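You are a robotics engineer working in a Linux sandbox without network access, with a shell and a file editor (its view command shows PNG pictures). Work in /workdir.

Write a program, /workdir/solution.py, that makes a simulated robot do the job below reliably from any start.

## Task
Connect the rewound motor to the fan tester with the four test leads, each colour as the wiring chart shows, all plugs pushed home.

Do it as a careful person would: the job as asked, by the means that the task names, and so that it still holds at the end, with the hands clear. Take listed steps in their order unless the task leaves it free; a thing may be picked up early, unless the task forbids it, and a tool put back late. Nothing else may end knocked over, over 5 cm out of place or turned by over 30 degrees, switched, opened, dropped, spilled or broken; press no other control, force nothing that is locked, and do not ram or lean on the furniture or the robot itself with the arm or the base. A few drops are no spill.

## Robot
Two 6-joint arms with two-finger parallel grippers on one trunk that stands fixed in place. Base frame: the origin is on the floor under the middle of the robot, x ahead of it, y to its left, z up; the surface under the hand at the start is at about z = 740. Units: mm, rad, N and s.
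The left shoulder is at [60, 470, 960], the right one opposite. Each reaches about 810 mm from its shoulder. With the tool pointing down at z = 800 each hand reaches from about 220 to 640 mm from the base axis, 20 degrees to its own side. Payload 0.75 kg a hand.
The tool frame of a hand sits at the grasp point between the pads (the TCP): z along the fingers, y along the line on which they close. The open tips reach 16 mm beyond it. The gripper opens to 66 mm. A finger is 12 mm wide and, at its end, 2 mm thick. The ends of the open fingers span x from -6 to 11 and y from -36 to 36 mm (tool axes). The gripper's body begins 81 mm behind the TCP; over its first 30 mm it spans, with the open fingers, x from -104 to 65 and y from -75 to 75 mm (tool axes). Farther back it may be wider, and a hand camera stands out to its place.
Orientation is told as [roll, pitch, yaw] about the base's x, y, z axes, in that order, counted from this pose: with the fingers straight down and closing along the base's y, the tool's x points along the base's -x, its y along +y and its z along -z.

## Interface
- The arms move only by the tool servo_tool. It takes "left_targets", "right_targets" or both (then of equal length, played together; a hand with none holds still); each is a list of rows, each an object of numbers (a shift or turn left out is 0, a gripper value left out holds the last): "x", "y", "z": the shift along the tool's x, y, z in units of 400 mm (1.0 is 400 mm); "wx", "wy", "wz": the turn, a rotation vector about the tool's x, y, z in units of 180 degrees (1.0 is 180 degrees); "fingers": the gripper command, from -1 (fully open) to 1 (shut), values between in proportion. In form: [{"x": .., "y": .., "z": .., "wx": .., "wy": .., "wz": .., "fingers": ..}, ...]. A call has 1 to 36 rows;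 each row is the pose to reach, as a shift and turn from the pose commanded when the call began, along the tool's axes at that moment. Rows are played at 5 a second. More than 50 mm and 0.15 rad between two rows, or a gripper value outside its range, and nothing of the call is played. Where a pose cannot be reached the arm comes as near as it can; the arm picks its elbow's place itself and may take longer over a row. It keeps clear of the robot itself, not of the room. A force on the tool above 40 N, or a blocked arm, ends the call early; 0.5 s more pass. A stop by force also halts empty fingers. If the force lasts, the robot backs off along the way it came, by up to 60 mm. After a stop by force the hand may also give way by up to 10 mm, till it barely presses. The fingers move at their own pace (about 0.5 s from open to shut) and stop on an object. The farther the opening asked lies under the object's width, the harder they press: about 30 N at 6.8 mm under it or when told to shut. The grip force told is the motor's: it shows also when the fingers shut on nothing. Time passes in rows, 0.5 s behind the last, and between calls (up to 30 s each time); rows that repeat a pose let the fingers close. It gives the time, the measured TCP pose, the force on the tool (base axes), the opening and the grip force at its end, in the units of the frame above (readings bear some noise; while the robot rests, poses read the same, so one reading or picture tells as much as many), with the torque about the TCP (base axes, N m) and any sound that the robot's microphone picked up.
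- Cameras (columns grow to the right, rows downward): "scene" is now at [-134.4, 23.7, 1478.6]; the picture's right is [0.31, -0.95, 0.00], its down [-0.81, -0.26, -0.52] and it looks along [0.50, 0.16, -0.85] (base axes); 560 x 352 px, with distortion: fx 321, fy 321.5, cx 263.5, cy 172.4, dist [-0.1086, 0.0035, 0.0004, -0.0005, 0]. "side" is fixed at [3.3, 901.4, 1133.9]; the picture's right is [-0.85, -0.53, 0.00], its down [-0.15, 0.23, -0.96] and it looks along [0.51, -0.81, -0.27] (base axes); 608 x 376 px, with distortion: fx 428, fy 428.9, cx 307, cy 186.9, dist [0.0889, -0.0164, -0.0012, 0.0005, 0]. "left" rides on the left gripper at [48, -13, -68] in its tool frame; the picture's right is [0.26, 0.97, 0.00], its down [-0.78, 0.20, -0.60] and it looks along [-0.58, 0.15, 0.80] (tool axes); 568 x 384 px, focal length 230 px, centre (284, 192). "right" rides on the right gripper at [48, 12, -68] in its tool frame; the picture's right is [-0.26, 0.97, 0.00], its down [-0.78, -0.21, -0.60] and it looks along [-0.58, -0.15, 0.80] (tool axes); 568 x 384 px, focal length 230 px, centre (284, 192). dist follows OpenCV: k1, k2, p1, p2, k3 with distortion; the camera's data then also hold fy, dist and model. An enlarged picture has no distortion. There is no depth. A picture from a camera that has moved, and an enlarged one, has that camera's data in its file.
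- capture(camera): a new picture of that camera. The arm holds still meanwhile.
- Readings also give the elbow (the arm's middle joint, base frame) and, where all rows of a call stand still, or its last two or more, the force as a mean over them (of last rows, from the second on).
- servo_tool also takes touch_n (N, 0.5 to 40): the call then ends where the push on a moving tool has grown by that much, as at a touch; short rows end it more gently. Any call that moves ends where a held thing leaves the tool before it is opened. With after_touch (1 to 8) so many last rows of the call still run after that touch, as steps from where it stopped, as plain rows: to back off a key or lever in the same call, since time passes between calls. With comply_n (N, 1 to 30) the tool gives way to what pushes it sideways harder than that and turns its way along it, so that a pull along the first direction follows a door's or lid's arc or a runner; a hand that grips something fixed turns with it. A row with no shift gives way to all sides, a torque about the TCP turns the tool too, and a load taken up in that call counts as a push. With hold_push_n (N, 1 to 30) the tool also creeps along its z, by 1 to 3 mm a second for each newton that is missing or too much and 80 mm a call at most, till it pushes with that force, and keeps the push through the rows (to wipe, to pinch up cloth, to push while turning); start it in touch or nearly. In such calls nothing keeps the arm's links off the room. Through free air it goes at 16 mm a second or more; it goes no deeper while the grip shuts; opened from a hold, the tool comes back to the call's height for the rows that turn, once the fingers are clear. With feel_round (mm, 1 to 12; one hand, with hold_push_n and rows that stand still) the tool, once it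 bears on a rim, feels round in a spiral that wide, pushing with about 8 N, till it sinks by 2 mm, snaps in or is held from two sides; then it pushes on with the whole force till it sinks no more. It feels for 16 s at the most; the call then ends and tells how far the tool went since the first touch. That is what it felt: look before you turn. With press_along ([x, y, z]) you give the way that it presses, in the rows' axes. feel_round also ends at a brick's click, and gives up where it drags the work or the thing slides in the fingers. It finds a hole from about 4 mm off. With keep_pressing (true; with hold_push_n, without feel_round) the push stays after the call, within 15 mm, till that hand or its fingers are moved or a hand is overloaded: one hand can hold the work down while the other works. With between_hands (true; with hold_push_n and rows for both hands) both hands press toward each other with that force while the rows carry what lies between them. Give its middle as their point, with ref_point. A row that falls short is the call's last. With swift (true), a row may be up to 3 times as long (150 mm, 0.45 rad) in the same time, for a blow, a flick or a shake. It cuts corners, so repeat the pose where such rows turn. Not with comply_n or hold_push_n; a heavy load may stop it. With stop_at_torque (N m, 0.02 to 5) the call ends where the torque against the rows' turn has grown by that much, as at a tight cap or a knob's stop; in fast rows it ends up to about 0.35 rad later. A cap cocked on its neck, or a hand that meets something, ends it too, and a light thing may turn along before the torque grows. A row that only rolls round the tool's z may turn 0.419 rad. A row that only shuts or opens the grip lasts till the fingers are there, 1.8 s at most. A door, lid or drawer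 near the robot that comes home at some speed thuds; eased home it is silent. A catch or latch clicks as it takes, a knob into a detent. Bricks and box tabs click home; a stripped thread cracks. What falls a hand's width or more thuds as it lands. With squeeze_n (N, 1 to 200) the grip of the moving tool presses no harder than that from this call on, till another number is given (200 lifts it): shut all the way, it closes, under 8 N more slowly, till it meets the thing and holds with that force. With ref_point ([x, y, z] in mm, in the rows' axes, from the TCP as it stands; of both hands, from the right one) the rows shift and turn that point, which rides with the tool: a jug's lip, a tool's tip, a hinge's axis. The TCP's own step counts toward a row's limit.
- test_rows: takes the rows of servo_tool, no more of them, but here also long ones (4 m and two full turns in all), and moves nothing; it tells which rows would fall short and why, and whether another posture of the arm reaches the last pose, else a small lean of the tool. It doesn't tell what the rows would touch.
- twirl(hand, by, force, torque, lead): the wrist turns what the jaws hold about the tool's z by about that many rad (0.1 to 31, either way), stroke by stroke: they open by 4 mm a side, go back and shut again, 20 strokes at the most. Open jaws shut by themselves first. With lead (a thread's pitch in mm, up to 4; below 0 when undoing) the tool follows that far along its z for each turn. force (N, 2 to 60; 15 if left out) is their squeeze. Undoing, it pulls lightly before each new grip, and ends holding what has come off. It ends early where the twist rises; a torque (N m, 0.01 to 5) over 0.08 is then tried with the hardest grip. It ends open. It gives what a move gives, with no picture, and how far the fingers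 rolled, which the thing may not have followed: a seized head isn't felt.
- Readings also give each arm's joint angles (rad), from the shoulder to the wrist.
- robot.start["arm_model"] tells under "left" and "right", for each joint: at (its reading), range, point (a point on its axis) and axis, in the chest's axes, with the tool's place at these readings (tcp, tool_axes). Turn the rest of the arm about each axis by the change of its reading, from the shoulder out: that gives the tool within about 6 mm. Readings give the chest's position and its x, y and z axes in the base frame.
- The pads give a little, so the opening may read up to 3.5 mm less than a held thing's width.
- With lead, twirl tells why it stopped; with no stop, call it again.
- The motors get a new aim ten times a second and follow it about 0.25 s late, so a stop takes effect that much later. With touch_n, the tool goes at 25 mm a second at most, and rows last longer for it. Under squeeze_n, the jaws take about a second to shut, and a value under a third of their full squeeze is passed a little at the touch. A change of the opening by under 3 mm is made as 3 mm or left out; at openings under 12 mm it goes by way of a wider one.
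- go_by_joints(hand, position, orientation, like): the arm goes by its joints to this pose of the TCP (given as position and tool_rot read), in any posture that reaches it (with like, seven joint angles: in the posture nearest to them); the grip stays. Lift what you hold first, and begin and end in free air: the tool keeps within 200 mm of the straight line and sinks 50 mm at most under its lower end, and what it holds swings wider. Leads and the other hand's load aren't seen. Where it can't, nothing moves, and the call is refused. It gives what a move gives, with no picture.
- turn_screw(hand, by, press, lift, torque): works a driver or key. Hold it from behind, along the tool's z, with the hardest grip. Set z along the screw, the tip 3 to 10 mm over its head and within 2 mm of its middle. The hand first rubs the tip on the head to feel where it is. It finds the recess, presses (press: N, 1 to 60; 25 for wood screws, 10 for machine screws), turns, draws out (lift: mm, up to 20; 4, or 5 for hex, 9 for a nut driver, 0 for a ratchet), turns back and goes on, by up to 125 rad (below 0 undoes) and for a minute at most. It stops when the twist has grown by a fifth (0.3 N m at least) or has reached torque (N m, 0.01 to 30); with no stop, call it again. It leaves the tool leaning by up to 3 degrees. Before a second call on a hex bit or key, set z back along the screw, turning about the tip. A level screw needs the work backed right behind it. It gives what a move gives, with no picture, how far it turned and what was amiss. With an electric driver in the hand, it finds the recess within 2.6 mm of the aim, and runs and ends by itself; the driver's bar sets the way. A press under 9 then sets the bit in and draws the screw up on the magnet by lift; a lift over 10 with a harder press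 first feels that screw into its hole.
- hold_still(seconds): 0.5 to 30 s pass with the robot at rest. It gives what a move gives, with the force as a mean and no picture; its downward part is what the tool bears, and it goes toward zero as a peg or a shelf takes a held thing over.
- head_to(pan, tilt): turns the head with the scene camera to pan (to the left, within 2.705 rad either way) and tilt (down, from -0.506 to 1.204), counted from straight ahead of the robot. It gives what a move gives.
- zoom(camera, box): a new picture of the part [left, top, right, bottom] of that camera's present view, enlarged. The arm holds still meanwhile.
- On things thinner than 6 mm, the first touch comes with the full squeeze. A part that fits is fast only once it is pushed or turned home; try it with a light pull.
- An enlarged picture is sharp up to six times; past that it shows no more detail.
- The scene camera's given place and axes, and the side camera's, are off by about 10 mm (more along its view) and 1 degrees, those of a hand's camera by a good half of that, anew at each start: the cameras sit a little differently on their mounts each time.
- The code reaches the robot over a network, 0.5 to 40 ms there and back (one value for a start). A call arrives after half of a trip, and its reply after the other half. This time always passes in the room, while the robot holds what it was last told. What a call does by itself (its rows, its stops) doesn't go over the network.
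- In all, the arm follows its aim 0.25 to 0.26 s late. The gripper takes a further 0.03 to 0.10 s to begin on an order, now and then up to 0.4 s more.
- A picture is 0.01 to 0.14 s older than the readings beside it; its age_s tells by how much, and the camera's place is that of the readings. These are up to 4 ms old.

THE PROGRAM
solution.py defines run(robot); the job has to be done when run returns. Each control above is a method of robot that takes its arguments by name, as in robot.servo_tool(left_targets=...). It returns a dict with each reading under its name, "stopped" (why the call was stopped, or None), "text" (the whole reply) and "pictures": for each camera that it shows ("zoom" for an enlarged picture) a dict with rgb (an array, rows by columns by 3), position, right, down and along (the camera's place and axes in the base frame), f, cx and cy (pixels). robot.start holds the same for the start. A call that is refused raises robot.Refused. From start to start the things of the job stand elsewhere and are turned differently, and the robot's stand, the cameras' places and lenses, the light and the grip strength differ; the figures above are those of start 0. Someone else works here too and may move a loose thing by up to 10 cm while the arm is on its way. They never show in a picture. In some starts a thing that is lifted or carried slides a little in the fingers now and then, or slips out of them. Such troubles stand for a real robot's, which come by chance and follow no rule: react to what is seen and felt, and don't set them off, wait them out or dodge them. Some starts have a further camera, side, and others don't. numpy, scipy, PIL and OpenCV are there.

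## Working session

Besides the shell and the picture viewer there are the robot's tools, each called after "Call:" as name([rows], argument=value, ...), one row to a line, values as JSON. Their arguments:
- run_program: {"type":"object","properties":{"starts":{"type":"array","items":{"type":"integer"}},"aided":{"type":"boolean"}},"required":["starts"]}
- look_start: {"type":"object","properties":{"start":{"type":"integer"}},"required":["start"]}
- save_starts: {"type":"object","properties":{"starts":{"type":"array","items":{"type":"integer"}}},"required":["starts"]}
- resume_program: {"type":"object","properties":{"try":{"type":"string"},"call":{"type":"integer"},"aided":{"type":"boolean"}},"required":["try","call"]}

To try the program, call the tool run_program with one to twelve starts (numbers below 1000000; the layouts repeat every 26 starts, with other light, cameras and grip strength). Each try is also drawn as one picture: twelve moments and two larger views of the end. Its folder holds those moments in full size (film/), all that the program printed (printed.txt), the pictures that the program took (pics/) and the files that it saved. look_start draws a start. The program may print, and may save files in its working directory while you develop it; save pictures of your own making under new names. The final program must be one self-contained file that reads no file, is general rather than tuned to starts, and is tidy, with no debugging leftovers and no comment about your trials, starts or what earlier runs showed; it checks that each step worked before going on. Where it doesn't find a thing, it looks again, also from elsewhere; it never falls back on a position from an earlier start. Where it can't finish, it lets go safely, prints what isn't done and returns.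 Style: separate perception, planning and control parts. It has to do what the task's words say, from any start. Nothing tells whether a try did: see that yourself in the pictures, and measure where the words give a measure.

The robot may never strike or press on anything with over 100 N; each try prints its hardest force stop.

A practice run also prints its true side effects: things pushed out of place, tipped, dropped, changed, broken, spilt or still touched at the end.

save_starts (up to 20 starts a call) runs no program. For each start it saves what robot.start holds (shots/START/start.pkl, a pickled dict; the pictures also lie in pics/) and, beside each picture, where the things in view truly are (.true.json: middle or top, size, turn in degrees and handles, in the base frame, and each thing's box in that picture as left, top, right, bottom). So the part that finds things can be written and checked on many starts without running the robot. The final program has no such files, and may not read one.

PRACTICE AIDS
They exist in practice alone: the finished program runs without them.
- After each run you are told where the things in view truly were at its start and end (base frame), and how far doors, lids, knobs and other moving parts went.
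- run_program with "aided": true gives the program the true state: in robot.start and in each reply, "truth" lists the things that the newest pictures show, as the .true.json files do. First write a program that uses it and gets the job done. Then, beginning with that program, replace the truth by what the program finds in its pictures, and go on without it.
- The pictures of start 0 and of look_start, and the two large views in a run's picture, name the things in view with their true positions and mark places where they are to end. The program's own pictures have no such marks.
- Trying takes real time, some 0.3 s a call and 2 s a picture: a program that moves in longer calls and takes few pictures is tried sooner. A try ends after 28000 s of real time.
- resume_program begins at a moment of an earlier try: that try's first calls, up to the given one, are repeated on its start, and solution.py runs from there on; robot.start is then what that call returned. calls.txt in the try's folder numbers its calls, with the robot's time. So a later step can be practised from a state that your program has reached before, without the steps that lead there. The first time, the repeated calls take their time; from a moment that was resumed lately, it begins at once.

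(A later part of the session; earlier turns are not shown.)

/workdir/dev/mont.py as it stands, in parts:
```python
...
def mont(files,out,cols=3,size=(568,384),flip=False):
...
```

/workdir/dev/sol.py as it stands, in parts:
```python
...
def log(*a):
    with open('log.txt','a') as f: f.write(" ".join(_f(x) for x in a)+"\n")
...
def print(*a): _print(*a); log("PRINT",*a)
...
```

```bash
cd /workdir/dev; cp -r src src_056; python3 summ.py 056; grep -h -E "^twist" ../runs/056*/log.txt | head -50; grep -h -E "^SEEN" ../runs/056*/log.txt | head -60
```

```text
== 056_start3
  bla/t r t35 r20 s30 @57 a(-2 -0 3) sw15 w12 lay aside ([430.   30.  746.5] 0.00) <<Setback: the black plug does not sit well in the fingers.>>
  blu/m l t20 r-20 s-15 @90 a(0 -1 1) sw15 w14 i0/12 z-2 p11 e6(0.4 0.5)>(6.9 -0.1 0.4) SNAP F4 n6 d6
  blu/t r t30 r10 s15 @145 a(-1 0 2) sw12 w12 i10/7 z-2 p11 e3(0.2 -0.3)>(8.1 0.6 0.6) SNAP F3 n9 d6
  red/t r t25 r0 s0 @202 a(-2 1 2) sw22 w12 i5/12 z-0 p5 e4(-0.4 -0.1)>(7.7 0.7 0.2) SNAP F5 n9 d6
  red/m l t20 r0 s0 @260 a(-0 -1 1) sw12 w12 i5/12 z1 p1 e2(-0.5 0.6)>(6.7 0.4 -0.2) SNAP F4 n10 d8
  bla/t l t35 r0 s0 @315 a(2 0 1) sw12 w12 <<Setback: another lead came along with the black plug.>>
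  bla/t l t35 r0 s0 @345 a(-0 -0 2) sw12 w12 i-5/12 z-0 p15 e3(0.3 -0.1)>(6.1 0.3 0.3) SNAP F3 n9 d8
  bla/m l t20 r0 s0 @401 a(0 -1 1) sw20 w12 i0/12 z1 p1 e3(-0.4 0.3)>(7.3 0.5 0.2) SNAP F4 n8 d5
  yel/m l t20 r0 s0 @456 a(2 -1 1) sw12 w12 i-10/12 z1 p1 e3(0.2 -0.3)>(-0.5 -0.9 -0.2) e12(-0.2 -0.2)>(-0.3 -0.4 -0.3) lay aside ([450.   90.  746.5] 5.36) <<Setback: the yellow plug's pin did not find its hole.>>
  yel/m l t20 r0 s0 @555 a(0 -0 -0) sw12 w12 i-5/12 z2 p4 e2(0.3 -0.4)>(-1.1 -0.7 -0.3) lay aside ([330.   50.  746.5] 5.71) <<Setback: the yellow plug's pin did not find its hole.>>
  yel/t r t30 r0 s0 @659 a(-1 0 1) sw12 w12 i5/12 z-1 p10 e12(0.1 0.7)>(6.2 0.4 -0.0) SNAP F6 n13 d8
  yel/m l t20 r0 s0 @731 a(1 0 0) sw12 w12 i-10/12 z1 p1 e4(0.4 -0.5)>(-0.5 -0.6 -0.4) e19(0.2 0.2)>(7.5 0.2 0.1) SNAP F3 n6 d5 <<All eight plugs are home, as the wiring chart shows.>>
== 056_start4
  blu/m l t20 r-15 s-15 @57 a(-1 -1 1) sw15 w12 i5/12 z-0 p1 e2(0.7 -0.3)>(7.6 0.4 0.2) SNAP F3 n8 d6
  blu/t r t15 r-15 s180 TOW0 @112 a(-1 1 0) sw12 w12 lay aside ([370.   50.  746.5] -65.25)
  bla/m l t20 r0 s0 @147 a(-1 -3 1) sw12 w12 i5/12 z0 p0 e6(-0.2 -0.0)>(6.7 0.2 0.0) SNAP F6 n12 d6
  red/m l t20 r0 s0 @209 a(-1 -1 1) sw12 w12 i5/12 z0 p0 e3(0.7 -0.0)>(6.1 0.2 -0.2) SNAP F7 n16 d9
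  red/t r t20 r5 s15 @271 a(-0 1 0) sw12 w12 i20/12 z1 p1 e1(-0.2 0.2)>(7.3 0.5 -0.3) SNAP F5 n9 d6
  bla/t l t30 r5 s0 @328
  bla/t l t30 r10 s0 @332 a(3 2 2) sw12 w12 i0/12 z-0 p10 e5(-0.2 -0.4)>(8.1 0.1 0.1) SNAP F3 n6 d7
  yel/m l t20 r0 s0 @388 a(-2 -2 1) sw12 w12 i0/12 z0 p0 e2(0.2 0.3)>(8.1 0.0 -0.3) SNAP F3 n8 d6
  yel/t l t30 r0 s0 @440 a(1 2 1) sw12 w12 i-10/12 z-0 p10 e4(-0.3 -0.4)>(7.7 -0.2 0.1) SNAP F3 n6 d6
  blu/t l t30 r0 s0 @522 a(1 -2 15) a(-1 -11 12) a(2 -1 10) <<Setback: the fingers did not get astride the blue plug.>>
  blu/t l t25 r0 s0 @559 a(2 -3 2) sw13 w12 i-5/12 z-2 p6 e3(0.1 0.4)>(8.0 -0.2 -0.4) SNAP F3 n4 d4 <<All eight plugs are home, as the wiring chart shows.>>
== 056_start7
  blu/m l t20 r-10 s0 @58 a(-0 -2 -0) sw13 w12 i0/12 z1 p1 e4(0.4 -0.2)>(6.0 0.1 -0.3) SNAP F6 n12 d7
  bla/t r t30 r0 s0 @119 a(-2 1 1) sw13 w12 i5/12 z-0 p10 e4(0.5 0.5)>(7.2 0.3 0.1) SNAP F7 n13 d6
  blu/t r t25 r5 s15 @181 a(-0 -0 0) sw13 w12 i0/12 z0 p5 e3(-0.3 0.6)>(5.6 0.6 -0.4) SNAP F6 n16 d9
  red/m l t20 r-5 s0 @244 a(0 -2 1) sw13 w12 i5/12 z1 p1 e2(0.5 -0.4)>(8.0 0.2 -0.9) SNAP F5 n10 d6
  red/t r t25 r5 s0 @300
  red/t r t25 r5 s0 @304 a(-2 2 1) sw13 w12 i0/12 z0 p6 e4(-0.0 -0.1)>(8.1 0.3 0.2) SNAP F5 n10 d6
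  yel/m l t20 r0 s0 @362 a(-0 -1 1) sw21 [STOP the force on the tool passed its  381] w13 <<Setback: the fingers did not close on the yellow plug alone.>>
  yel/m l t25 r0 s0 @389 a(-6 -4 5) a(-6 -3 5) a(-4 -3 5) sw13 w12 i0/12 z0 p5 e1(-0.0 0.8)>(7.7 0.1 -0.4) SNAP F4 n8 d5
  bla/m l t15 r20 s15 @462 a(-0 -1 0) sw15 w12 i0/12 z0 p-6 e10(0.1 -0.3)>(7.1 0.4 -1.2) SNAP F5 n8 d3
  yel/t r t25 r-20 s-15 @537 a(-1 0 1) sw12 w12 i0/12 z-0 p4 e4(0.0 0.0)>(7.9 0.3 -0.3) SNAP F6 n12 d7 <<All eight plugs are home, as the wiring chart shows.>>
== 056_start9
  blu/m l t20 r-10 s-15 @58 a(-2 -1 -0) sw13 w12 i0/12 z1 p1 e2(0.6 -0.3)>(7.6 -0.4 0.2) SNAP F4 n8 d6
  blu/t r t-30 r10 s0 TOW28 @115 a(1 1 2) sw3 w2 lay aside ([ 310.  -130.   746.5] -66.09)
  blu/t r t25 r-15 s-15 @145 ROLLED 20.09 11.67 35.00 a(1 -1 -1) sw0 w0 <<Setback: the fingers did not close on the blue plug alone.>>
  blu/t r t20 r-10 s-15 @176 ROLLED 17.32 6.03 5.00 a(-1 -1 -2) sw12 w12 i0/12 z1 p2 e4(-0.1 0.3)>(5.3 -0.3 -0.2) SNAP F6 n13 d9
  red/m l t20 r0 s0 @239 a(-0 -0 -0) sw18 w12 i5/12 z1 p1 e2(0.1 0.9)>(4.0 -0.4 -0.3) SNAP F6 n16 d10
  bla/m l t20 r0 s0 @303 a(-1 -0 -0) sw13 w12 i5/12 z1 p0 e6(-0.1 -0.4)>(7.7 -0.1 -0.4) SNAP F4 n8 d6
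  bla/t r t25 r0 s0 @362 a(-10 3 4) a(-10 2 4) a(-2 1 3) sw13 w12 i5/12 z1 p6 e6(-0.9 -0.1)>(7.7 -0.2 -0.1) SNAP F4 n8 d6
  red/t r t25 r-5 s0 @442 a(-1 1 0) sw13 w12 i0/12 z0 p5 e2(-0.2 -0.3)>(6.9 -0.2 -0.1) SNAP F3 n7 d7
  yel/t r t25 r-15 s-15 @496 a(-1 1 1) sw13 w12 i0/12 z-0 p4 e2(-0.3 0.2)>(8.5 -0.2 0.1) SNAP F4 n5 d4
  yel/m l t20 r20 s15 @548 a(-0 -1 1) sw16 w12 i0/12 z1 p-1 e1(0.4 -0.1)>(8.6 -0.6 -0.5) SNAP F3 n6 d6 <<All eight plugs are home, as the wiring chart shows.>>
== 056_start13
  blu/t r t30 r-10 s180 TOW28 @56 a(-0 0 1) sw2 w2 lay aside ([ 310.  -110.   746.5] -90.00)
  blu/m l t25 r-20 s-30 @88 a(-1 -2 2) sw12 w12 i5/12 z-1 p6 e2(-0.2 0.8)>(6.3 0.6 0.3) SNAP F4 n6 d6
  bla/t r t35 r0 s15 @140 a(-1 1 2) sw13 w12 i10/4 z1 p4 e5(-0.2 -0.6)>(9.3 -0.0 0.3) SNAP F5 n15 d5
  red/m l t20 r0 s0 @207 a(-0 -2 1) sw13 w12 i5/12 z0 p1 e12(0.9 0.3)>(8.8 1.0 -0.8) SNAP F3 n4 d4
  red/t r t25 r10 s0 @268 a(1 1 1) sw13 w12 i0/12 z-0 p6 e5(0.0 -0.2)>(7.9 0.2 0.2) SNAP F6 n13 d7
  bla/m l t20 r0 s0 @332 a(-1 -2 1) sw13 w12 i0/12 z0 p0 e4(-0.1 0.3)>(7.9 0.7 -0.9) SNAP F4 n6 d5
  yel/t r t25 r0 s0 @386 a(-1 1 1) sw12 w12 i0/12 z0 p5 e7(-0.3 0.1)>(6.8 -0.2 -0.4) SNAP F4 n9 d7
  yel/m l t20 r0 s0 @450 a(-3 -2 1) sw13 w12 i0/12 z0 p0 e5(-0.3 -0.1)>(7.9 1.2 -1.2) SNAP F4 n10 d7
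  blu/t r t30 r0 s0 @509 a(1 -1 2) sw12 w12 i5/12 z-0 p9 e4(-0.3 0.1)>(6.7 0.2 -0.2) SNAP F4 n9 d8 <<All eight plugs are home, as the wiring chart shows.>>
== 056_start19
  blu/m l t20 r-15 s-15 @57 a(-1 -2 0) sw15 w12 i-5/12 z0 p1 e14(0.4 0.3)>(7.6 -0.6 0.1) SNAP F6 n10 d5
  blu/t r t15 r0 s180 TOW0 @129 a(0 0 -1) sw12 w12 lay aside ([370.   30.  746.5] -93.38)
  bla/m l t20 r0 s0 @162 a(-1 -0 0) sw12 w12 i0/12 z1 p-0 e2(0.0 0.1)>(7.8 -0.5 0.5) SNAP F3 n6 d5
  red/m l t20 r0 s0 @214 a(1 -1 1) sw23 w12 i5/12 z0 p0 e7(0.4 -0.4)>(7.3 -0.5 -0.7) SNAP F6 n12 d6
  red/t r t20 r15 s15 @279 a(-1 0 1) sw15 w12 i20/12 z0 p-0 e4(0.4 0.3)>(6.5 0.8 -0.4) SNAP F3 n7 d7
  blu/t l t35 r0 s0 @338 ROLLED 26.55 5.77 10.00 a(0 -1 -1) sw15 w12 i-10/12 z0 p15 e2(0.6 0.7)>(7.1 -0.7 0.0) SNAP F4 n6 d5
  bla/t l t25 r20 s0 @394
  bla/t l t30 r15 s0 @398 a(-0 1 2) sw12 w12 i-10/12 z-0 p10 e1(-0.3 0.4)>(7.3 -0.7 -0.1) SNAP F3 n8 d6
  yel/m l t20 r0 s0 @453 a(0 -0 1) sw24 w12 i-25/12 z0 p0 e11(-0.1 -0.0)>(6.7 -1.0 -0.2) SNAP F3 n8 d6
  yel/t l t35 r0 s0 @515 a(-0 -0 1) sw12 w12 i-20/7 z-0 p16 e2(0.0 0.1)>(7.8 -1.0 0.3) SNAP F6 n14 d6 <<All eight plugs are home, as the wiring chart shows.>>
twist [ 0.9 -0.2 -1.4][-0.1  1.6 -0. ]
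twist [-1.1  1.  -0.8][ 0.1  0.2 -0.1]
twist [ 0.1  0.3 -0.6][0. 1. 0.]
twist [ 0.4  0.9 -0.2][-0.1  0.1 -0.3]
twist [ 0.9  0.3 -1.5][-0.3  1.3 -0.2]
twist [ 0.1  0.6 -0.4][-0.2  0.1 -0.2]
twist [ 1.3  0.  -1.5][-0.9  0.3 -0.9]
twist [-0.7  0.6  0.5][-2.6  0.1 -0.1]
twist [-1.2 -0.2 -1.1][0.1 0.8 0.3]
twist [-0.5 -0.3 -0.6][0.2 0.8 0.3]
twist [-0.1 -0.7 -0.4][0.  0.3 0.2]
twist [ 1.1 -1.5 -1.1][-0.1 -0.3 -0.4]
twist [-1.3  3.9 -2.8][0.3 0.3 0.8]
twist [-0.8  4.1 -2.4][0.1 0.2 0.7]
twist [ 0.  1. -4.][0. 0. 0.]
twist [-2.4  4.4 -1.9][2.6 0.4 0.6]
twist [ 1.1  1.  -0.8][-0.   0.8  0.5]
twist [ 0.5  0.1 -0. ][0.1 1.  1. ]
twist [ 1.  -0.2 -0.4][0.  0.9 1. ]
twist [-0.1  0.8 -0. ][-0.   0.5  0.5]
twist [ 3.6 -1.2 -0.2][0.  0.2 0.8]
twist [ 0.5  1.  -0.5][-0.1  0.6  0.5]
twist [ 1.6  1.  -1.2][-0.1  0.9  0.5]
twist [2.6 1.  1.6][ 1.8  0.6 -0.5]
twist [ 1.  -0.1  0.6][2.  0.9 0.3]
twist [-0.9  3.7  0.1][-0.3  0.2 -0.7]
twist [-0.5 -1.3 -0.9][ 0.   1.8 -0.8]
twist [ 0.3 -1.  -1. ][-0.1  1.7 -1. ]
twist [ 0.9 -1.  -0.3][-0.2  1.2 -1. ]
twist [ 0.9 -1.6 -0.7][ 0.2 -0.  -0.6]
twist [-5.  -9.3 -0.9][ 0.1  0.4 -0.6]
twist [-1.  -0.6 -1.6][-0.5  1.5 -1.5]
twist [-6.  -9.  -2.1][-0.1  1.  -0.7]
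twist [-5.8 -9.  -0.6][-2.1  0.6 -0.2]
twist [-1.4 -0.  -2. ][-0.   0.9  0.8]
twist [ 1.  -0.3 -0.7][0.1 0.2 0.8]
twist [ 1.1 -0.3 -0.6][0.1 0.3 0.9]
twist [-0.8  0.1 -0.9][0.2 0.6 0.9]
twist [ 1.2 -0.7 -0.8][-0.   0.4  0.8]
twist [-1.8  0.1 -2.2][-0.2  0.8  0.6]
twist [-0.7  0.5 -1.6][0.4 1.  1.1]
twist [ 1.  -1.6  0.8][ 2.3 -0.1  1. ]
twist [-1.3 -1.  -0.8][0.1 0.3 0.7]
twist [ 1.7 -0.5 -0.4][0.1 0.  0.8]
twist [ 0.2 -0.9 -0.1][ 0.2 -0.   0.7]
twist [-0.5 -1.  -0.4][0.2 0.1 0.5]
twist [ 2.2 -1.  -0.5][0.  0.1 0.5]
twist [ 0.5 -0.7 -1. ][-0.1  0.5  0.7]
twist [ 1.3 -0.7 -0.5][0.1 0.3 0.6]
twist [-1.4 -0.5 -1.1][0.2 0.4 0.5]
SEEN [-8.9 -3.1 -1.1][ 0.   0.  -0.5] 0.10
SEEN [ 8.1  0.5 -5.4][0.  0.  0.9] 0.00
SEEN [10.2 -2.5 -3.8][ 0.   0.  -0.3] 0.00
SEEN [ 9.3  6.3 -6.5][0.  0.  1.8] 0.00
SEEN [ 4.9 -6.1 -3.6][ 0.   0.  -0.9] 0.00
SEEN [ 9.8  5.4 -7.7][0.  0.  2.9] 0.00
SEEN [ 8.4 -5.6 -4.6][ 0.   0.  -0.1] 0.00
SEEN [ 7.6  6.2 -4.6][0.  0.  0.5] 0.00
SEEN [ 7.2 -7.6 -2.6][ 0.   0.  -3.2] 0.24
SEEN [ 2.7  2.  -4.2][0.  0.  3.9] 0.00
SEEN [-11.1  -0.8  -5.1][0.  0.  2.2] 0.00
SEEN [ 6.1  1.  -6.2][0.  0.  3.4] 0.00
SEEN [ 5.9  1.2 -7.2][ 0.   0.  -4.6] 0.00
SEEN [ 5.9  3.7 -5. ][ 0.   0.  -0.6] 0.28
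SEEN [ 6.5  3.6 -2.3][0.  0.  0.3] 0.00
SEEN [ 1.7  2.  -8.3][0.  0.  1.5] inf
SEEN [ 0.9  0.1 -8.1][0.  0.  0.1] 3.12
SEEN [ 2.1  0.4 -5.3][0.  0.  5.6] 0.00
SEEN [ 2.1  2.6 -3.2][0.  0.  3.6] 0.00
SEEN [ 7.5 -2.1 -5.2][ 0.   0.  -6.1] 2.18
SEEN [ 6.1  6.7 -5.4][0. 0. 6.] 0.00
SEEN [ 8.4 -2.9 -3.6][ 0.   0.  -1.6] 0.21
SEEN [12.6 -3.5 -4.6][0.  0.  0.5] 0.00
SEEN [11.1  5.8 -6.1][0.  0.  0.6] 0.00
SEEN [ 8.2 -4.2 -5.1][ 0.   0.  -3.7] 0.11
SEEN [ 3.6 -4.  -3. ][0.  0.  5.2] 0.01
SEEN [10.5  8.3 -6.7][0.  0.  4.7] 0.00
SEEN [ 8.3  8.4 -6.1][0.  0.  4.4] 0.00
SEEN [ 6.6 -3.3 -6.7][0.  0.  1.1] 0.00
SEEN [12.  -4.9 -3.2][ 0.   0.  -1.6] 0.17
SEEN [10.2 -2.9 -3.7][0.  0.  0.8] 0.00
SEEN [ 9.   4.6 -5.3][0.  0.  3.3] 0.00
SEEN [ -8.7 -11.1  -4.5][ 0.   0.  -3.2] 0.00
SEEN [12.6  7.4 -6.7][0.  0.  1.6] 0.00
SEEN [10.8  4.1 -3.4][0.  0.  6.1] 0.00
SEEN [ 9.1 -5.4 -3.5][0.  0.  1.2] 0.07
SEEN [ 11.6 -21.9  -4.9][ 0.   0.  -2.5] inf
SEEN [ 0.9  0.6 -6.1][0.  0.  0.2] 2.73
SEEN [15.5  3.9 -3.8][0.  0.  1.5] 0.00
SEEN [ 14.7 -18.2  -1.6][0.  0.  1.4] 0.00
SEEN [  6.   -0.6 -18.3][ 0.   0.  -0.9] 0.00
SEEN [-3.7  1.9 -9.9][ 0.   0.  -1.5] 0.00
SEEN [ 6.3  8.  -6. ][0.  0.  2.5] 0.41
SEEN [ 9.3 -4.2 -2.5][0.  0.  0.8] 0.01
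SEEN [10.1  0.8 -3. ][0.  0.  2.4] 0.05
SEEN [ 8.3  7.7 -5.7][0. 0. 4.] 0.00
SEEN [ 4.4 -4.5 -3.9][ 0.   0.  -5.1] 0.00
SEEN [ 4.9 -4.8 -3.9][ 0.  0. -0.] 0.00
SEEN [ 7.9  9.4 -5.8][0.  0.  7.4] 0.00
SEEN [ 7.6  9.1 -5.7][0.  0.  2.9] 0.00
SEEN [ 6.5 10.1 -5.1][ 0.   0.  -1.3] 0.00
SEEN [ 8.7 -8.2 -1.6][0.  0.  1.6] 0.13
SEEN [ 5.8  4.4 -4.5][ 0.   0.  -0.4] 0.21
SEEN [  4.8  -5.  -10.5][ 0.   0.  -2.1] 0.00
SEEN [ 1.9 -3.5 -2.5][0.  0.  4.3] 0.00
SEEN [-2.9  0.9  3.7][0.  0.  4.3] 0.00
SEEN [ 4.1  7.2 -4.4][0.  0.  2.8] 0.00
SEEN [ 8.5  6.2 -6.8][0.  0.  2.8] 0.00
SEEN [ 9.  -5.  -4.5][ 0.   0.  -1.5] 0.00
SEEN [10.6 -4.1 -2.6][0.  0.  2.7] 0.08
```

```bash
cd /workdir/runs/056_start3; awk '/CHOICE yellow motor/{c++} c==1' log.txt | grep -v -E "^  land|refit|direction|cover" | sed -n 8,110p | cut -c1-150
```

```text
  edge [-1.1  0.2 -1.8] [-0.3  0.3  0.3]
      d102_plug
astride 1.97 -0.74 1.42 [-2.9  1.4 10.6]
soft width 12.50 [-7.7  2.3 15.1]
width 12.00 [-9.4  3.5 15. ]
held [-2.   0.3  2. ][ 0.   1.2 -0.1] abs [-4.   0.3  0.6][ 0.   1.2 -0.1] 1.00 63
track motor 0 0.98 [-0. -0.  0.][ 0.  0. -0.]
insertion 4.11 (12.00 -10.00)
      d104_high
lookout 0.91 [ 1.6  1.  -1.2][-0.1  0.9  0.5] 0.95 80
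words 1.00 0.82 0.00
twist [ 1.6  1.  -1.2][-0.1  0.9  0.5]
held [ 0.4  0.1 -0.3][ 0.   0.3 -0. ] abs [-3.6  0.3  0.3][ 0.   1.5 -0.1] 0.97 58
      d106_near
measure [-0.7  0.8 -1. ][ 0.1 -0.  -0.1] 0.98 79
  tip [-18.2  -4.    1.4]
  edge [-0.1 -0.2  0.1] [-0.   0.2 -0.2]
held [ 0.2  0.  -0. ][ 0.  -0.3 -0. ] abs [-3.4  0.4  0.3][ 0.1  1.2 -0.2] 0.95 58
      d109_near
measure [ 3.3  0.7 -1.4][ 0.1  0.1 -0.2] 0.98 47
  tip [-8.  -0.9  1.7]
  edge [ 0.3 -0.6  0.3] [0.  0.  0.2]
  edge [0.2 0.2 0.1] [ 0.2 -0.2 -0.1]
held [-0. -0.  0.][ 0.  -0.1 -0.1] abs [-3.4  0.4  0.3][ 0.1  1.1 -0.2] 0.95 56
      d112_near
measure [-1.3 -0.1  0.4][-0.   0.  -0.1] 1.00 40
  tip [-3.5  0.2 -0.3]
  enter -1.00 [-1.6  0.1 -0.6] [-6.5  7.4  2.1]
  enter 1.50 [-0.8 -0.5 -0.4] [-13.2  12.6   5.3]
  enter 3.50 [-0.5 -0.9 -0.2] [-16.6  13.3   6.2]
entered? [-0.5 -0.9 -0.2] [-16.6  13.3   6.2]
held [-0.1 -0.   0. ][ 0.  -0.1 -0. ] abs [-3.5  0.3  0.3][ 0.1  1.1 -0.3] 1.00 60
      d115_near
measure [-0.6 -0.3  0.2][-0.   0.  -0.1] 0.95 41
  tip [ 0.1 -0.6 -0.4]
MISSED, bias [-1.4  0.   1.2] [ 0.3 -0.6 -0.5]
  edge [ -0.1   5.2 -13.9] [-0.9  0.6  0.2]
held [-0.4 -0.   0.3][ 0.  -1.2 -0. ] abs [-3.9  0.3  0.6][ 0.1 -0.1 -0.3] 1.00 63
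      d118_near
measure [ 5.9  0.8 -1.7][ 0.1  0.  -0.1] 1.00 18
  tip [-13.4   4.3 -11.5]
  edge [-1.5 -4.5 14.2] [ 1.1 -0.7  0.3]
  edge [-0.5 -0.9  1.2] [0.1 0.1 0. ]
  edge [-1.8 -0.8 -1.5] [ 0.1 -0.  -0.1]
  edge [-1.5 -0.4  0.6] [-0.3  0.1  0.2]
  edge [ 1.1 -0.9  1.6] [ 0.3 -0.3  0. ]
  edge [-0.2 -0.9  1.5] [ 0.3 -0.1  0.2]
held [-0.2 -0.1  0.3][ 0.  -0.5 -0. ] abs [-4.1  0.2  0.9][ 0.1 -0.6 -0.3] 0.97 62
      d121_near
measure [-2.3 -0.1  0.2][-0.   0.1 -0.1] 0.92 34
  tip [-3.1 -0.7  1.8]
  edge [-0.1  1.4 -2. ] [-0.5  0.1 -0.3]
  edge [-0.1  1.3 -1.2] [-0.2  0.1 -0.1]
  edge [ 0.2  0.2 -0.3] [ 0.1  0.1 -0.1]
held [-0.1 -0.1  0. ][ 0.  -0.2 -0. ] abs [-4.2  0.2  0.9][ 0.1 -0.8 -0.4] 0.97 62
      d124_near
measure [-2.3 -0.5  0.8][-0.   0.  -0.1] 1.00 39
  tip [-2.4  0.6 -1. ]
  edge [2.8 1.4 0.8] [-0.  -0.1  0.1]
  edge [-0.  -0.6  0.1] [ 0.  -0.1  0.1]
held [-0.1 -0.   0.1][ 0.   0.1 -0. ] abs [-4.3  0.1  1. ][ 0.1 -0.8 -0.4] 0.95 62
      d127_near
measure [-0.7 -0.4  0.4][-0.   0.  -0.1] 1.00 44
  tip [-4.4 -0.2 -0.2]
  enter -1.00 [-0.7  0.4 -0.4] [-8.5  8.6  2.1]
  enter 1.50 [-0.5 -0.4 -0.1] [-11.3  10.7   3. ]
  enter 3.50 [-0.3 -0.4 -0.3] [-16.3  11.7   7.1]
entered? [-0.3 -0.4 -0.3] [-16.3  11.7   7.1]
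held [-0.1 -0.   0.1][ 0.   0.1 -0. ] abs [-4.4  0.1  1.1][ 0.1 -0.7 -0.4] 0.95 62
      d130_near
measure [-0.2  0.2  0.1][-0.  0. -0.] 0.95 41
  tip [-0.1 -0.6 -0.3]
MISSED, bias [-1.1  0.   1. ] [ 0.2 -0.6 -0.5]
  edge [  1.9   4.1 -11.9] [-0.5  0.5  0.5]
held [-0.1 -0.1  0.1][-0.  -2.4  0. ] abs [-4.5  0.   1.3][ 0.1 -3.1 -0.4] 0.84 57
      d133_near
measure [ 5.3  0.7 -1.8][ 0.1  0.  -0.1] 1.00 26
  tip [-10.7   3.1  -8.8]
  edge [-2. -3. 12.] [ 0.9 -0.6  0.1]
  edge [-0.9 -0.2  0.7] [ 0.2 -0.  -0.2]
  edge [-0.7 -0.8  0.4] [ 0.1 -0.   0.1]
  edge [-1.1 -0.7 -1.3] [ 0.1 -0.   0.1]
  edge [ 0.4 -1.3  1. ] [-0.  -0.2 -0.1]
  edge [-1.4  0.3 -1.4] [-0.1  0.2  0.1]
held [-0.2 -0.1  0.1][-0.  -1.1  0. ] abs [-4.7 -0.   1.3][ 0.1 -4.2 -0.4] 0.85 58
      d136_near
measure [-5.5 -0.8  1.9][-0.1 -0.   0.1] 1.00 41
  tip [-1.2  1.3 -2.8]
  edge [3.5 2.8 1. ] [ 0.   0.  -0.1]
  edge [-1.  -1.1 -0.4] [ 0.  -0.3  0. ]
  edge [-0.3 -0.5  0.8] [-0.2 -0.1 -0. ]
  edge [-1.3  0.3 -1.8] [ 0.2  0.1 -0. ]
  edge [0.7 0.1 1.2] [-0.2  0.2  0.1]
  edge [ 0.6 -0.8  0.6] [ 0.1 -0.2 -0. ]
held [-0.1 -0.   0.1][-0.  -0.4  0. ] abs [-4.7 -0.1  1.4][ 0.1 -4.5 -0.4] 0.87 61
      d139_near
measure [ 2.6  0.  -1.2][ 0.1  0.1 -0.2] 0.96 48
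  tip [-7.  -0.9  2.3]
  edge [-0.5  0.1 -0. ] [ 0.1  0.1 -0.2]
held [ 0.   0.  -0.1][-0.  -0.1  0. ] abs [-4.7 -0.1  1.3][ 0.  -4.6 -0.4] 0.90 63
      d142_near
measure [-1.1 -0.1  0.9][-0.   0.  -0.1] 0.96 47
  tip [-4.3  0.2 -1. ]
```

```bash
cd /workdir/dev; cat mont.py pic.py; python3 -c "
from mont import mont
import glob
d='/workdir/runs/056_start3/'
mont([glob.glob(d+f'd{k}_*')[0] for k in (106,109,112,115,118,130)],'v/a.jpg',3,(568,384))"; awk '/CHOICE yellow motor/{c++} c>=2' ../runs/056_start3/log.txt | grep -E "CHOICE|measure|tip|entered|MISSED|edge" | cut -c1-120 | awk '/edge/{e++;last=$0;next} {if(e)print "    ("e") "last; e=0; print}' | head -130
```

```text
import sys, cv2, numpy as np, glob, os
def mont(files,out,cols=3,size=(568,384),flip=False):
    ims=[]
    for f in files:
        im=cv2.imread(f) if isinstance(f,str) else f
        if flip: im=im[::-1,::-1].copy()
        s=min(size[0]/im.shape[1],size[1]/im.shape[0])
        if abs(s-1)>0.03 or s<1: im=cv2.resize(im,(int(im.shape[1]*s),int(im.shape[0]*s)),interpolation=cv2.INTER_AREA)
        c=np.zeros((size[1],size[0],3),np.uint8); c[:im.shape[0],:im.shape[1]]=im[:size[1],:size[0]]
        if isinstance(f,str): cv2.putText(c,os.path.basename(f)[:-4],(3,size[1]-6),0,0.5,(0,255,255),1)
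        ims.append(c)
    while len(ims)%cols: ims.append(np.zeros_like(ims[0]))
    cv2.imwrite(out,np.vstack([np.hstack(ims[i:i+cols]) for i in range(0,len(ims),cols)]))
if __name__=='__main__':
    run=sys.argv[1]; nums=sys.argv[2].split(',')
    d=glob.glob(f'/workdir/runs/{run}*')[0]
    files=[]
    for n in nums: files+=sorted(glob.glob(f'{d}/pics/{int(n):03d}_*.png'))
    cols=int(sys.argv[3]) if len(sys.argv)>3 else 3
    sc=float(sys.argv[4]) if len(sys.argv)>4 else 1
    mont(files,'/workdir/dev/v/m.png',cols,(int(568*sc),int(384*sc)))
import glob,re
def pic(run,call):
    """file of the last picture taken up to this call"""
    d=f'/workdir/runs/{run}'; n=0
    for l in open(d+'/calls.txt'):
        w=l.split()
        if w and w[0].isdigit() and int(w[0])<=call and w[-1] in('zoom','capture'): n+=1
    f=sorted(x for x in glob.glob(d+'/pics/*') if not x.endswith('json') and not x.split('/')[-1].startswith('000'))
    return f[n-1]
CHOICE yellow motor 0.00 (left 20.00 0.00 0.00 0.00 False) call 555
    (2)   edge [ 0.8 -0.6 -0.3] [-0.2  0.1  0.1]
measure [-0.5  0.5 -1.3][ 0.1  0.  -0.1] 0.98 52
  tip [-13.8  -1.9   1.6]
    (1)   edge [-0.  -0.  -0.3] [-0.   0.2 -0.4]
measure [ 3.5  0.9 -1.4][ 0.1  0.  -0.2] 0.81 43
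  tip [-8.2 -1.   1. ]
    (1)   edge [0.4 0.  0.1] [ 0.1 -0.1  0. ]
measure [-1.1 -0.3  0.3][-0.  0. -0.] 0.84 37
  tip [-3.1  0.3 -0.4]
entered? [-1.1 -0.7 -0.3] [-17.2  14.1   6. ]
measure [-1.5 -0.3  0.4][-0.   0.  -0.1] 0.82 37
  tip [ 0.3 -0.4 -0.7]
MISSED, bias [-1.5  0.   1.3] [ 0.4 -0.4 -0.8]
    (1)   edge [  0.1   6.3 -14.5] [-0.7  1.1  0.4]
measure [12.3  2.2 -3.1][ 0.2  0.  -0.1] 1.00 18
  tip [-19.7   3.4 -10.8]
    (6)   edge [-6.8 -7.9 -0.8] [0.3 0.2 0.9]
measure [-11.3  -1.6   2.7][-0.2  0.1 -0.2] 0.94 65
  tip [-1.1 -5.6 -2.7]
    (6)   edge [ 3.1  4.6 -0. ] [-0.3  0.1 -0.8]
measure [ 4.9  0.7 -2.1][0.1 0.  0. ] 0.78 21
  tip [-6.4  3.6  2.1]
    (6)   edge [-1.7  1.4 -1.4] [-0.7  0.4 -0.4]
measure [ 5.3  1.1 -2. ][ 0.1  0.  -0.1] 0.86 30
  tip [-11.9   0.4   0.5]
    (6)   edge [-6.  -3.2 -3.5] [-0.3  0.6  0.5]
measure [-8.1 -1.5  3.5][-0.2  0.  -0.1] 0.88 56
  tip [-3.  -1.2 -6.6]
    (6)   edge [3.9 1.5 2.5] [ 0.1 -0.5 -0.2]
measure [ 0.2  1.3 -0.8][0. 0. 0.] 0.96 24
  tip [-1.3 -0.1  2.7]
    (6)   edge [2.2 1.5 2.6] [ 0.  -0.1 -0.4]
measure [-0.   2.  -0.9][0.1 0.  0. ] 1.00 26
  tip [-2.8 -0.6  3.3]
CHOICE yellow tester 0.00 (right 30.00 0.00 0.00 0.00 False) call 659
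    (1)   edge [ 0.8 -0.2 -0.6] [ 0.4 -0.2  0.1]
measure [-1.9  0.7  0.9][ 0.2  0.1 -0. ] 0.95 81
  tip [-12.3  -0.5  -0.3]
    (6)   edge [-0.4 -0.9 -1.3] [ 0.2 -0.1  0.1]
measure [ 0.2 -0.  -0.1][ 0.1  0.  -0. ] 0.81 68
  tip [-5.3 -1.  -1.1]
    (6)   edge [0.7 0.1 0.5] [-0.2 -0.   0.1]
measure [ 0.7  0.  -0.2][-0.1  0.  -0. ] 0.74 57
  tip [-5.   0.1  0.7]
entered? [ 6.2  0.4 -0. ] [-10.5  -7.6   1.1]
CHOICE yellow motor 0.00 (left 20.00 0.00 0.00 0.00 False) call 731
    (2)   edge [ 0.2  0.1 -0.5] [ 0.1  0.1 -0.1]
measure [-0.2  0.6 -1.7][ 0.1  0.  -0.1] 0.97 65
  tip [-14.3  -3.2   4.1]
    (3)   edge [-0.1 -0.2 -0. ] [-0.2  0.3  0.2]
measure [ 3.4  0.6 -1.5][ 0.1  0.1 -0.2] 0.98 45
  tip [-8.1 -0.8  1.3]
    (1)   edge [-0.2  0.4 -0.2] [ 0.  -0.4 -0.2]
measure [-1.2 -0.1  0.3][-0.  0. -0.] 0.97 37
  tip [-4.   0.4 -0.5]
entered? [-0.5 -0.6 -0.4] [-16.4  12.9   6.6]
measure [ 3.3  0.6 -1.6][ 0.1  0.1 -0.2] 0.93 43
  tip [-3.6 -1.3  1.4]
MISSED, bias [-1.6  0.   1.3] [-3.6 -1.3  1.4]
    (1)   edge [ 1.4  0.7 -5.1] [-0.3  0.2  0.6]
measure [ 6.2  0.9 -2. ][ 0.1  0.  -0. ] 0.88 35
  tip [-12.4   0.2   1.2]
    (6)   edge [-2.1 -1.3 -1.6] [0.  0.3 0.3]
measure [-8.1 -1.5  2.4][-0.1  0.1 -0.1] 0.96 50
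  tip [-1.9  0.3 -5.2]
    (6)   edge [-0.2  1.1 -0.7] [ 0.1 -0.1 -0.1]
measure [-4.3 -0.9  2.5][-0.1 -0.1  0.1] 0.97 32
  tip [-0.9  2.1 -3.4]
    (5)   edge [ 0.2 -0.4 -0.1] [ 0.   0.1 -0. ]
measure [ 1.6  0.5 -1.2][ 0.1 -0.   0. ] 0.98 52
  tip [-6.5 -0.9  1.2]
    (1)   edge [-0.7  0.1 -0.1] [ 0.1 -0.1  0. ]
measure [ 0.9 -0.1 -0.4][0. 0. 0.] 0.98 49
  tip [-6.7  0.2  0.2]
entered? [7.5 0.2 0.1] [-9.9  4.1  0.8]
```

View /workdir/dev/v/a.jpg

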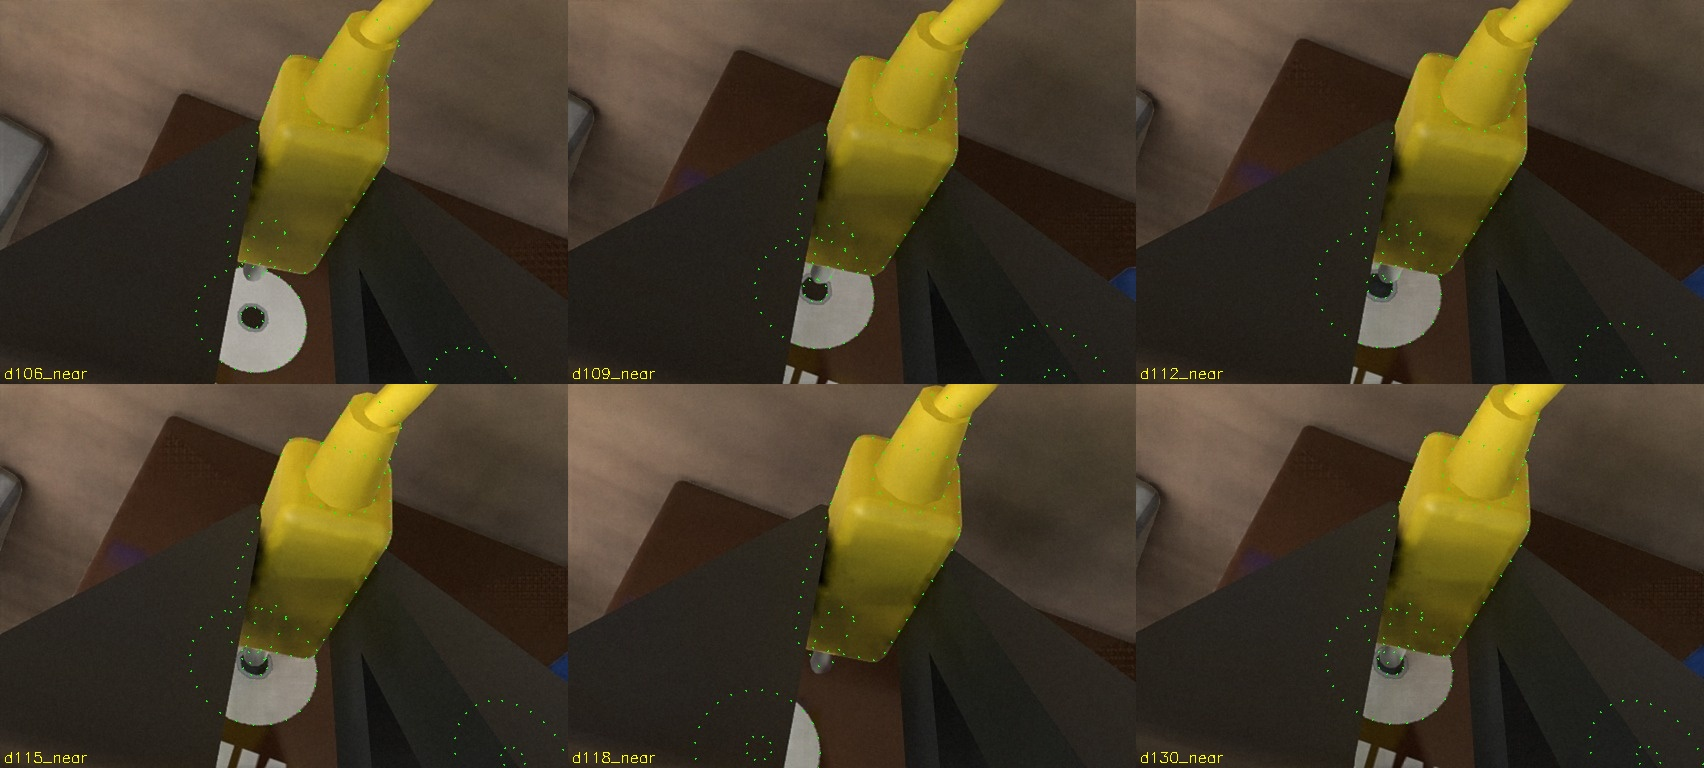

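```bash
cd /workdir/dev; cat > t37.py <<'EOF'
import re,glob,sys,numpy as np
np.set_printoptions(precision=1,suppress=True,linewidth=200)
R=[]
for d in sorted(sum((glob.glob(f'/workdir/runs/{a}*') for a in sys.argv[1:]),[])):
    ms=[]
    for l in open(d+'/log.txt'):
        n=[float(x) for x in re.findall(r'-?\d+\.?\d*',l)]
        if l.startswith('twist'): ms=[]; miss=0
        if l.startswith('measure'): ms.append(n)
        if l.startswith('  tip'): tip=n
        if l.startswith('entered'): ent=n[:3]; pre=tip; miss+=n[0]<3
        if l.startswith('PUSH'): w=l.split()
        if l.startswith('  slack') and w[5]=='1':
            R.append((w[3],w[1],w[2],np.array(pre),np.array(ent),np.array(n[:3]),np.sum(ms,0)[:3],[(m[0],int(m[-1])) for m in ms],d[-8:],miss))
for side in ('left','right'):
    S=[r for r in R if r[0]==side]
    for r in sorted(S,key=lambda r:r[1:3]): print(r[8],*r[:3],'ent',r[4],'slack',r[5],'sum',r[6],*[f'{a:+.1f}/{b}' for a,b in r[7][:5]])
    for k in (3,4,5,6): print(np.mean([r[k] for r in S],0),np.std([r[k] for r in S],0))
EOF
python3 t37.py 056
```

```text
_start13 left motor 0 ent [ 8.8  1.  -0.8] slack [14.5  0.8 -0.7] sum [-1.   0.6 -2.4] -1.0/91 -0.0/72 +0.0/77
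_start19 left motor 0 ent [ 7.3 -0.5 -0.7] slack [13.2 -0.   0.5] sum [-0.8  0.3 -0.9] -0.9/78 +0.1/53 -0.0/63
6_start3 left motor 0 ent [ 6.7  0.4 -0.2] slack [14.2  0.4  1.1] sum [-0.7  0.6 -1.8] -0.5/59 -0.2/86
6_start4 left motor 0 ent [ 6.1  0.2 -0.2] slack [15.2  0.3  1.6] sum [-0.1  0.1 -0.9] -0.2/93 +0.1/74
6_start7 left motor 0 ent [ 8.   0.2 -0.9] slack [14.9 -0.  -0.1] sum [-1.5  0.2 -1.4] -0.7/96 -0.8/73
6_start9 left motor 0 ent [ 4.  -0.4 -0.3] slack [14.4 -0.1  1. ] sum [-0.4 -0.3 -0.4] -0.6/88 +0.2/70
_start13 left motor 1 ent [ 7.9  0.7 -0.9] slack [13.1  0.3 -0.5] sum [-1.8  0.6 -1.9] -1.7/148 -0.1/134
_start19 left motor 1 ent [ 7.8 -0.5  0.5] slack [13.6  0.3  0.2] sum [-0.6  0.3 -1.4] -0.9/120 +0.3/109
6_start3 left motor 1 ent [7.3 0.5 0.2] slack [12.6  0.3  0.1] sum [-0.5  0.7 -1.7] -0.5/129 -0.0/106
6_start4 left motor 1 ent [6.7 0.2 0. ] slack [13.8  0.1  0.9] sum [-0.5  0.  -0.4] -0.1/109 -0.4/118
6_start7 left motor 1 ent [ 7.1  0.4 -1.2] slack [ 9.5 -1.   1.3] sum [-0.6  0.3 -2.5] -0.5/84 -0.3/86 +0.2/98
6_start9 left motor 1 ent [ 7.7 -0.1 -0.4] slack [13.8  0.3 -0.2] sum [-0.1 -0.1 -0.2] -0.1/95 +0.0/97
_start13 left motor 2 ent [6.3 0.6 0.3] slack [13.   0.6  0.9] sum [-1.2  0.9 -2. ] -1.5/132 +0.3/132
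_start19 left motor 2 ent [ 7.6 -0.6  0.1] slack [13.2 -0.4  0.4] sum [-0.9  0.2 -0.8] -0.9/75 +0.1/66 -0.1/84 +0.0/69
6_start3 left motor 2 ent [ 6.9 -0.1  0.4] slack [13.2  0.2  1.1] sum [-0.9  0.6 -1.2] -1.3/136 +0.4/138
6_start4 left motor 2 ent [7.6 0.4 0.2] slack [14.6  0.3  0.9] sum [-1.   0.1 -0.8] -0.7/99 -0.3/116
6_start7 left motor 2 ent [ 6.   0.1 -0.3] slack [13.4 -0.2 -0.2] sum [-1.4  0.7 -1. ] -1.0/89 -0.4/70
6_start9 left motor 2 ent [ 7.6 -0.4  0.2] slack [13.9 -0.5  0.5] sum [-0.3 -0.1 -0.2] +0.1/88 -0.4/85
_start13 left motor 3 ent [ 7.9  1.2 -1.2] slack [16.   0.8 -0.7] sum [-1.9  0.6 -1.7] -1.1/95 -0.8/78
_start19 left motor 3 ent [ 6.7 -1.  -0.2] slack [13.6  0.8  0.7] sum [-1.5 -0.4  1.5] -1.0/76 -0.5/67 -0.0/57
6_start3 left motor 3 ent [7.5 0.2 0.1] slack [13.2  0.1  0.1] sum [ 1.6  0.6 -3.2] -0.2/65 +3.4/45 -1.2/37 +3.3/43 +6.2/35
6_start4 left motor 3 ent [ 8.1  0.  -0.3] slack [15.  -0.2 -0.9] sum [-0.5  0.3 -0.3] -0.4/101 -0.1/68
6_start7 left motor 3 ent [ 7.7  0.1 -0.4] slack [13.2  0.1  0.5] sum [-1.2  0.9 -1.4] -0.9/106 -0.3/86
6_start9 left motor 3 ent [ 8.6 -0.6 -0.5] slack [15.  -0.2  0.7] sum [-0.8 -0.2  0. ] -0.5/94 -0.3/75
_start19 left tester 0 ent [ 7.3 -0.7 -0.1] slack [14.1 -0.1  1.2] sum [-0.8  0.3 -0.2] -1.2/128 +0.4/127
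6_start3 left tester 0 ent [6.1 0.3 0.3] slack [13.8 -1.1  1.1] sum [-1.1  0.3 -1. ] -1.3/107 +0.2/120
6_start4 left tester 0 ent [8.1 0.1 0.1] slack [15.9  0.4  2.4] sum [-1.2  0.1 -0.7] -1.1/164 -0.1/164
_start19 left tester 1 ent [ 7.1 -0.7  0. ] slack [13.2  0.1  1.6] sum [-1.3  0.4 -0.1] -1.4/119 +0.1/108
6_start4 left tester 1 ent [ 8.  -0.2 -0.4] slack [14.1  0.2  0.4] sum [-1.   0.3 -0.3] -1.2/83 +0.2/65
_start19 left tester 2 ent [ 7.8 -1.   0.3] slack [14.3 -0.2  0.7] sum [-1.   0.4 -0.4] -1.2/44 +0.2/48
6_start4 left tester 2 ent [ 7.7 -0.2  0.1] slack [14.5  0.1  1.1] sum [-1.5  0.  -0.1] -1.0/57 -0.5/61
[-4.9  0.1  0.1] [1.  0.4 0.4]
[ 7.3 -0.  -0.2] [0.9 0.5 0.5]
[13.9  0.1  0.6] [1.2 0.4 0.7]
[-0.9  0.3 -1. ] [0.6 0.3 0.9]
_start13 right tester 0 ent [ 9.3 -0.   0.3] slack [14.9  0.3  0.2] sum [-1.3 -0.4 -0.3] -0.4/98 -0.7/92 -0.2/84
6_start7 right tester 0 ent [7.2 0.3 0.1] slack [12.7 -0.8  1.6] sum [-1.1  0.  -0.3] -0.9/143 -0.2/161
6_start9 right tester 0 ent [ 7.7 -0.2 -0.1] slack [13.2 -0.1  0.3] sum [-1.2 -0.2 -1.1] -1.2/173 -0.0/184
_start13 right tester 1 ent [ 6.7  0.2 -0.2] slack [14.7 -0.8  1. ] sum [-2.1  0.2  0.1] -1.7/60 -0.4/63
6_start3 right tester 1 ent [8.1 0.6 0.6] slack [14.2  0.3  0.1] sum [-0.4  0.4  0.1] -0.4/114 +0.0/137
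6_start7 right tester 1 ent [ 5.6  0.6 -0.4] slack [14.7  1.   1.2] sum [-1.7 -0.2 -0.4] -1.7/134 +0.0/117
6_start9 right tester 1 ent [ 5.3 -0.3 -0.2] slack [14.9 -0.7  0.2] sum [-1.2 -0.3 -1.1] -1.1/144 -0.1/139
_start13 right tester 2 ent [ 6.8 -0.2 -0.4] slack [14.1 -0.2  0.1] sum [-0.7  0.5 -0.9] -0.9/74 +0.3/106 -0.1/98
6_start3 right tester 2 ent [ 6.2  0.4 -0. ] slack [14.5 -0.9  0.9] sum [-1.   0.7  0.6] -1.9/81 +0.2/68 +0.7/57
6_start7 right tester 2 ent [ 7.9  0.3 -0.3] slack [14.6 -2.   1.2] sum [-1.  -0.3 -0.7] -1.2/86 +0.2/67
6_start9 right tester 2 ent [ 8.5 -0.2  0.1] slack [13.5 -0.5  0. ] sum [-1.7 -0.2 -1. ] -1.5/81 -0.2/72
_start13 right tester 3 ent [7.9 0.2 0.2] slack [14.8 -0.2  1.5] sum [-0.8 -0.1 -0.4] -1.2/168 +0.4/172
_start19 right tester 3 ent [ 6.5  0.8 -0.4] slack [13.4  0.   0.3] sum [-1.3  0.4 -1. ] -1.6/217 +0.3/198
6_start3 right tester 3 ent [7.7 0.7 0.2] slack [14.3 -0.   0.6] sum [-0.2  0.7  0.3] +0.0/161 -0.2/152
6_start4 right tester 3 ent [ 7.3  0.5 -0.3] slack [12.8  0.6 -0.2] sum [-1.4 -0.6 -0.5] -1.2/227 -0.2/246
6_start7 right tester 3 ent [8.1 0.3 0.2] slack [13.9 -0.3  1.5] sum [-1.1 -0.2 -0.3] -1.1/120 -0.0/124
6_start9 right tester 3 ent [ 6.9 -0.2 -0.1] slack [14.4 -0.4 -0. ] sum [-1.1 -0.2 -0.5] -1.1/110 +0.0/108
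[-4.5 -0.1  0.1] [0.8 0.3 0.3]
[ 7.3  0.2 -0. ] [1.  0.3 0.3]
[14.1 -0.3  0.6] [0.7 0.7 0.6]
[-1.1  0.  -0.4] [0.5 0.4 0.5]
```

```bash
cd /workdir/runs; for r in 045 048 050 053 056; do echo $r $(cat ${r}_start*/log.txt | grep -c "^entered") $(cat ${r}_start*/log.txt | grep -c "^MISSED"); done; grep -h "^  press" 056_start4/log.txt | awk 'NR%9==0' | cut -c1-80; cd ../dev; for r in 048 050 053; do python3 summ.py $r | grep -E "e[0-9]+\([^)]*\)>\((-|[0-2]\.)" | cut -c1-260; done
```

```text
045 50 2
048 49 1
050 67 3
053 33 2
056 52 4
  press 3.00 11.15 [0. 0. 0.] [-5.6  5.2  0.9]
  press 5.39 15.86 [-1.7 -0.1 -0. ] [-0.4 -4.5 -3.3]
  press 3.94 14.29 [-1.2 -0.2  0.7] [-9.5  4.5 -0.7]
  press 6.90 19.09 [-1.4 -0.5 -0.2] [-0.3 -4.1 -4.1]
  press 4.72 18.26 [-0.   0.1 -1.6] [-2.3  2.2  0.8]
  press 3.74 15.16 [-2.3  0.3  1.1] [-10.1   7.3   2.1]
  press 3.43 14.86 [-2.9 -1.   0.7] [ 2.5 -6.1 -0.9]
  red/t r t25 r5 s0 @170 a(-4 2 1) sw13 w12 i15/12 z0 p6 e7(0.9 -0.4)>(0.2 0.9 -0.5) e5(-0.2 0.2)>(7.0 -0.6 0.3) SNAP F7 n378 d15
  blu/t r t30 r10 s15 @141 a(-3 1 5) a(-2 0 3) sw12 w12 i5/12 z-3 p11 e3(-0.2 -0.6)>(1.2 1.2 0.4) e3(-0.7 0.5)>(4.3 0.6 0.1) SNAP F9 n458 d14
  bla/m l t20 r0 s0 @283 a(-1 -2 1) sw13 w12 i5/12 z0 p1 e2(0.2 -0.9)>(1.7 0.2 -1.3) e5(-0.4 0.6)>(7.9 1.3 -0.1) SNAP F5 n206 d15
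  red/m l t20 r-5 s0 @209 a(2 1 0) sw13 w12 i5/12 z0 p0 e1(-0.4 0.5)>(1.2 -1.5 0.2) e3(-0.4 -0.3)>(6.9 0.3 -1.3) SNAP F7 n283 d17
  red/t r t25 r0 s0 @345 a(-0 -1 4) a(0 -1 2) sw12 w12 i5/12 z-1 p5 e3(-0.3 -0.6)>(-0.4 0.4 -1.8) e5(-0.2 0.1)>(7.4 0.0 0.9) SNAP F4 n8 d7
  bla/m l t20 r0 s0 @121 a(0 -6 3) sw12 w12 i5/12 z0 p-0 e3(0.1 -0.7)>(-0.5 -0.6 -0.7) e4(-0.4 0.4)>(7.0 0.0 -0.5) SNAP F4 n14 d10
```

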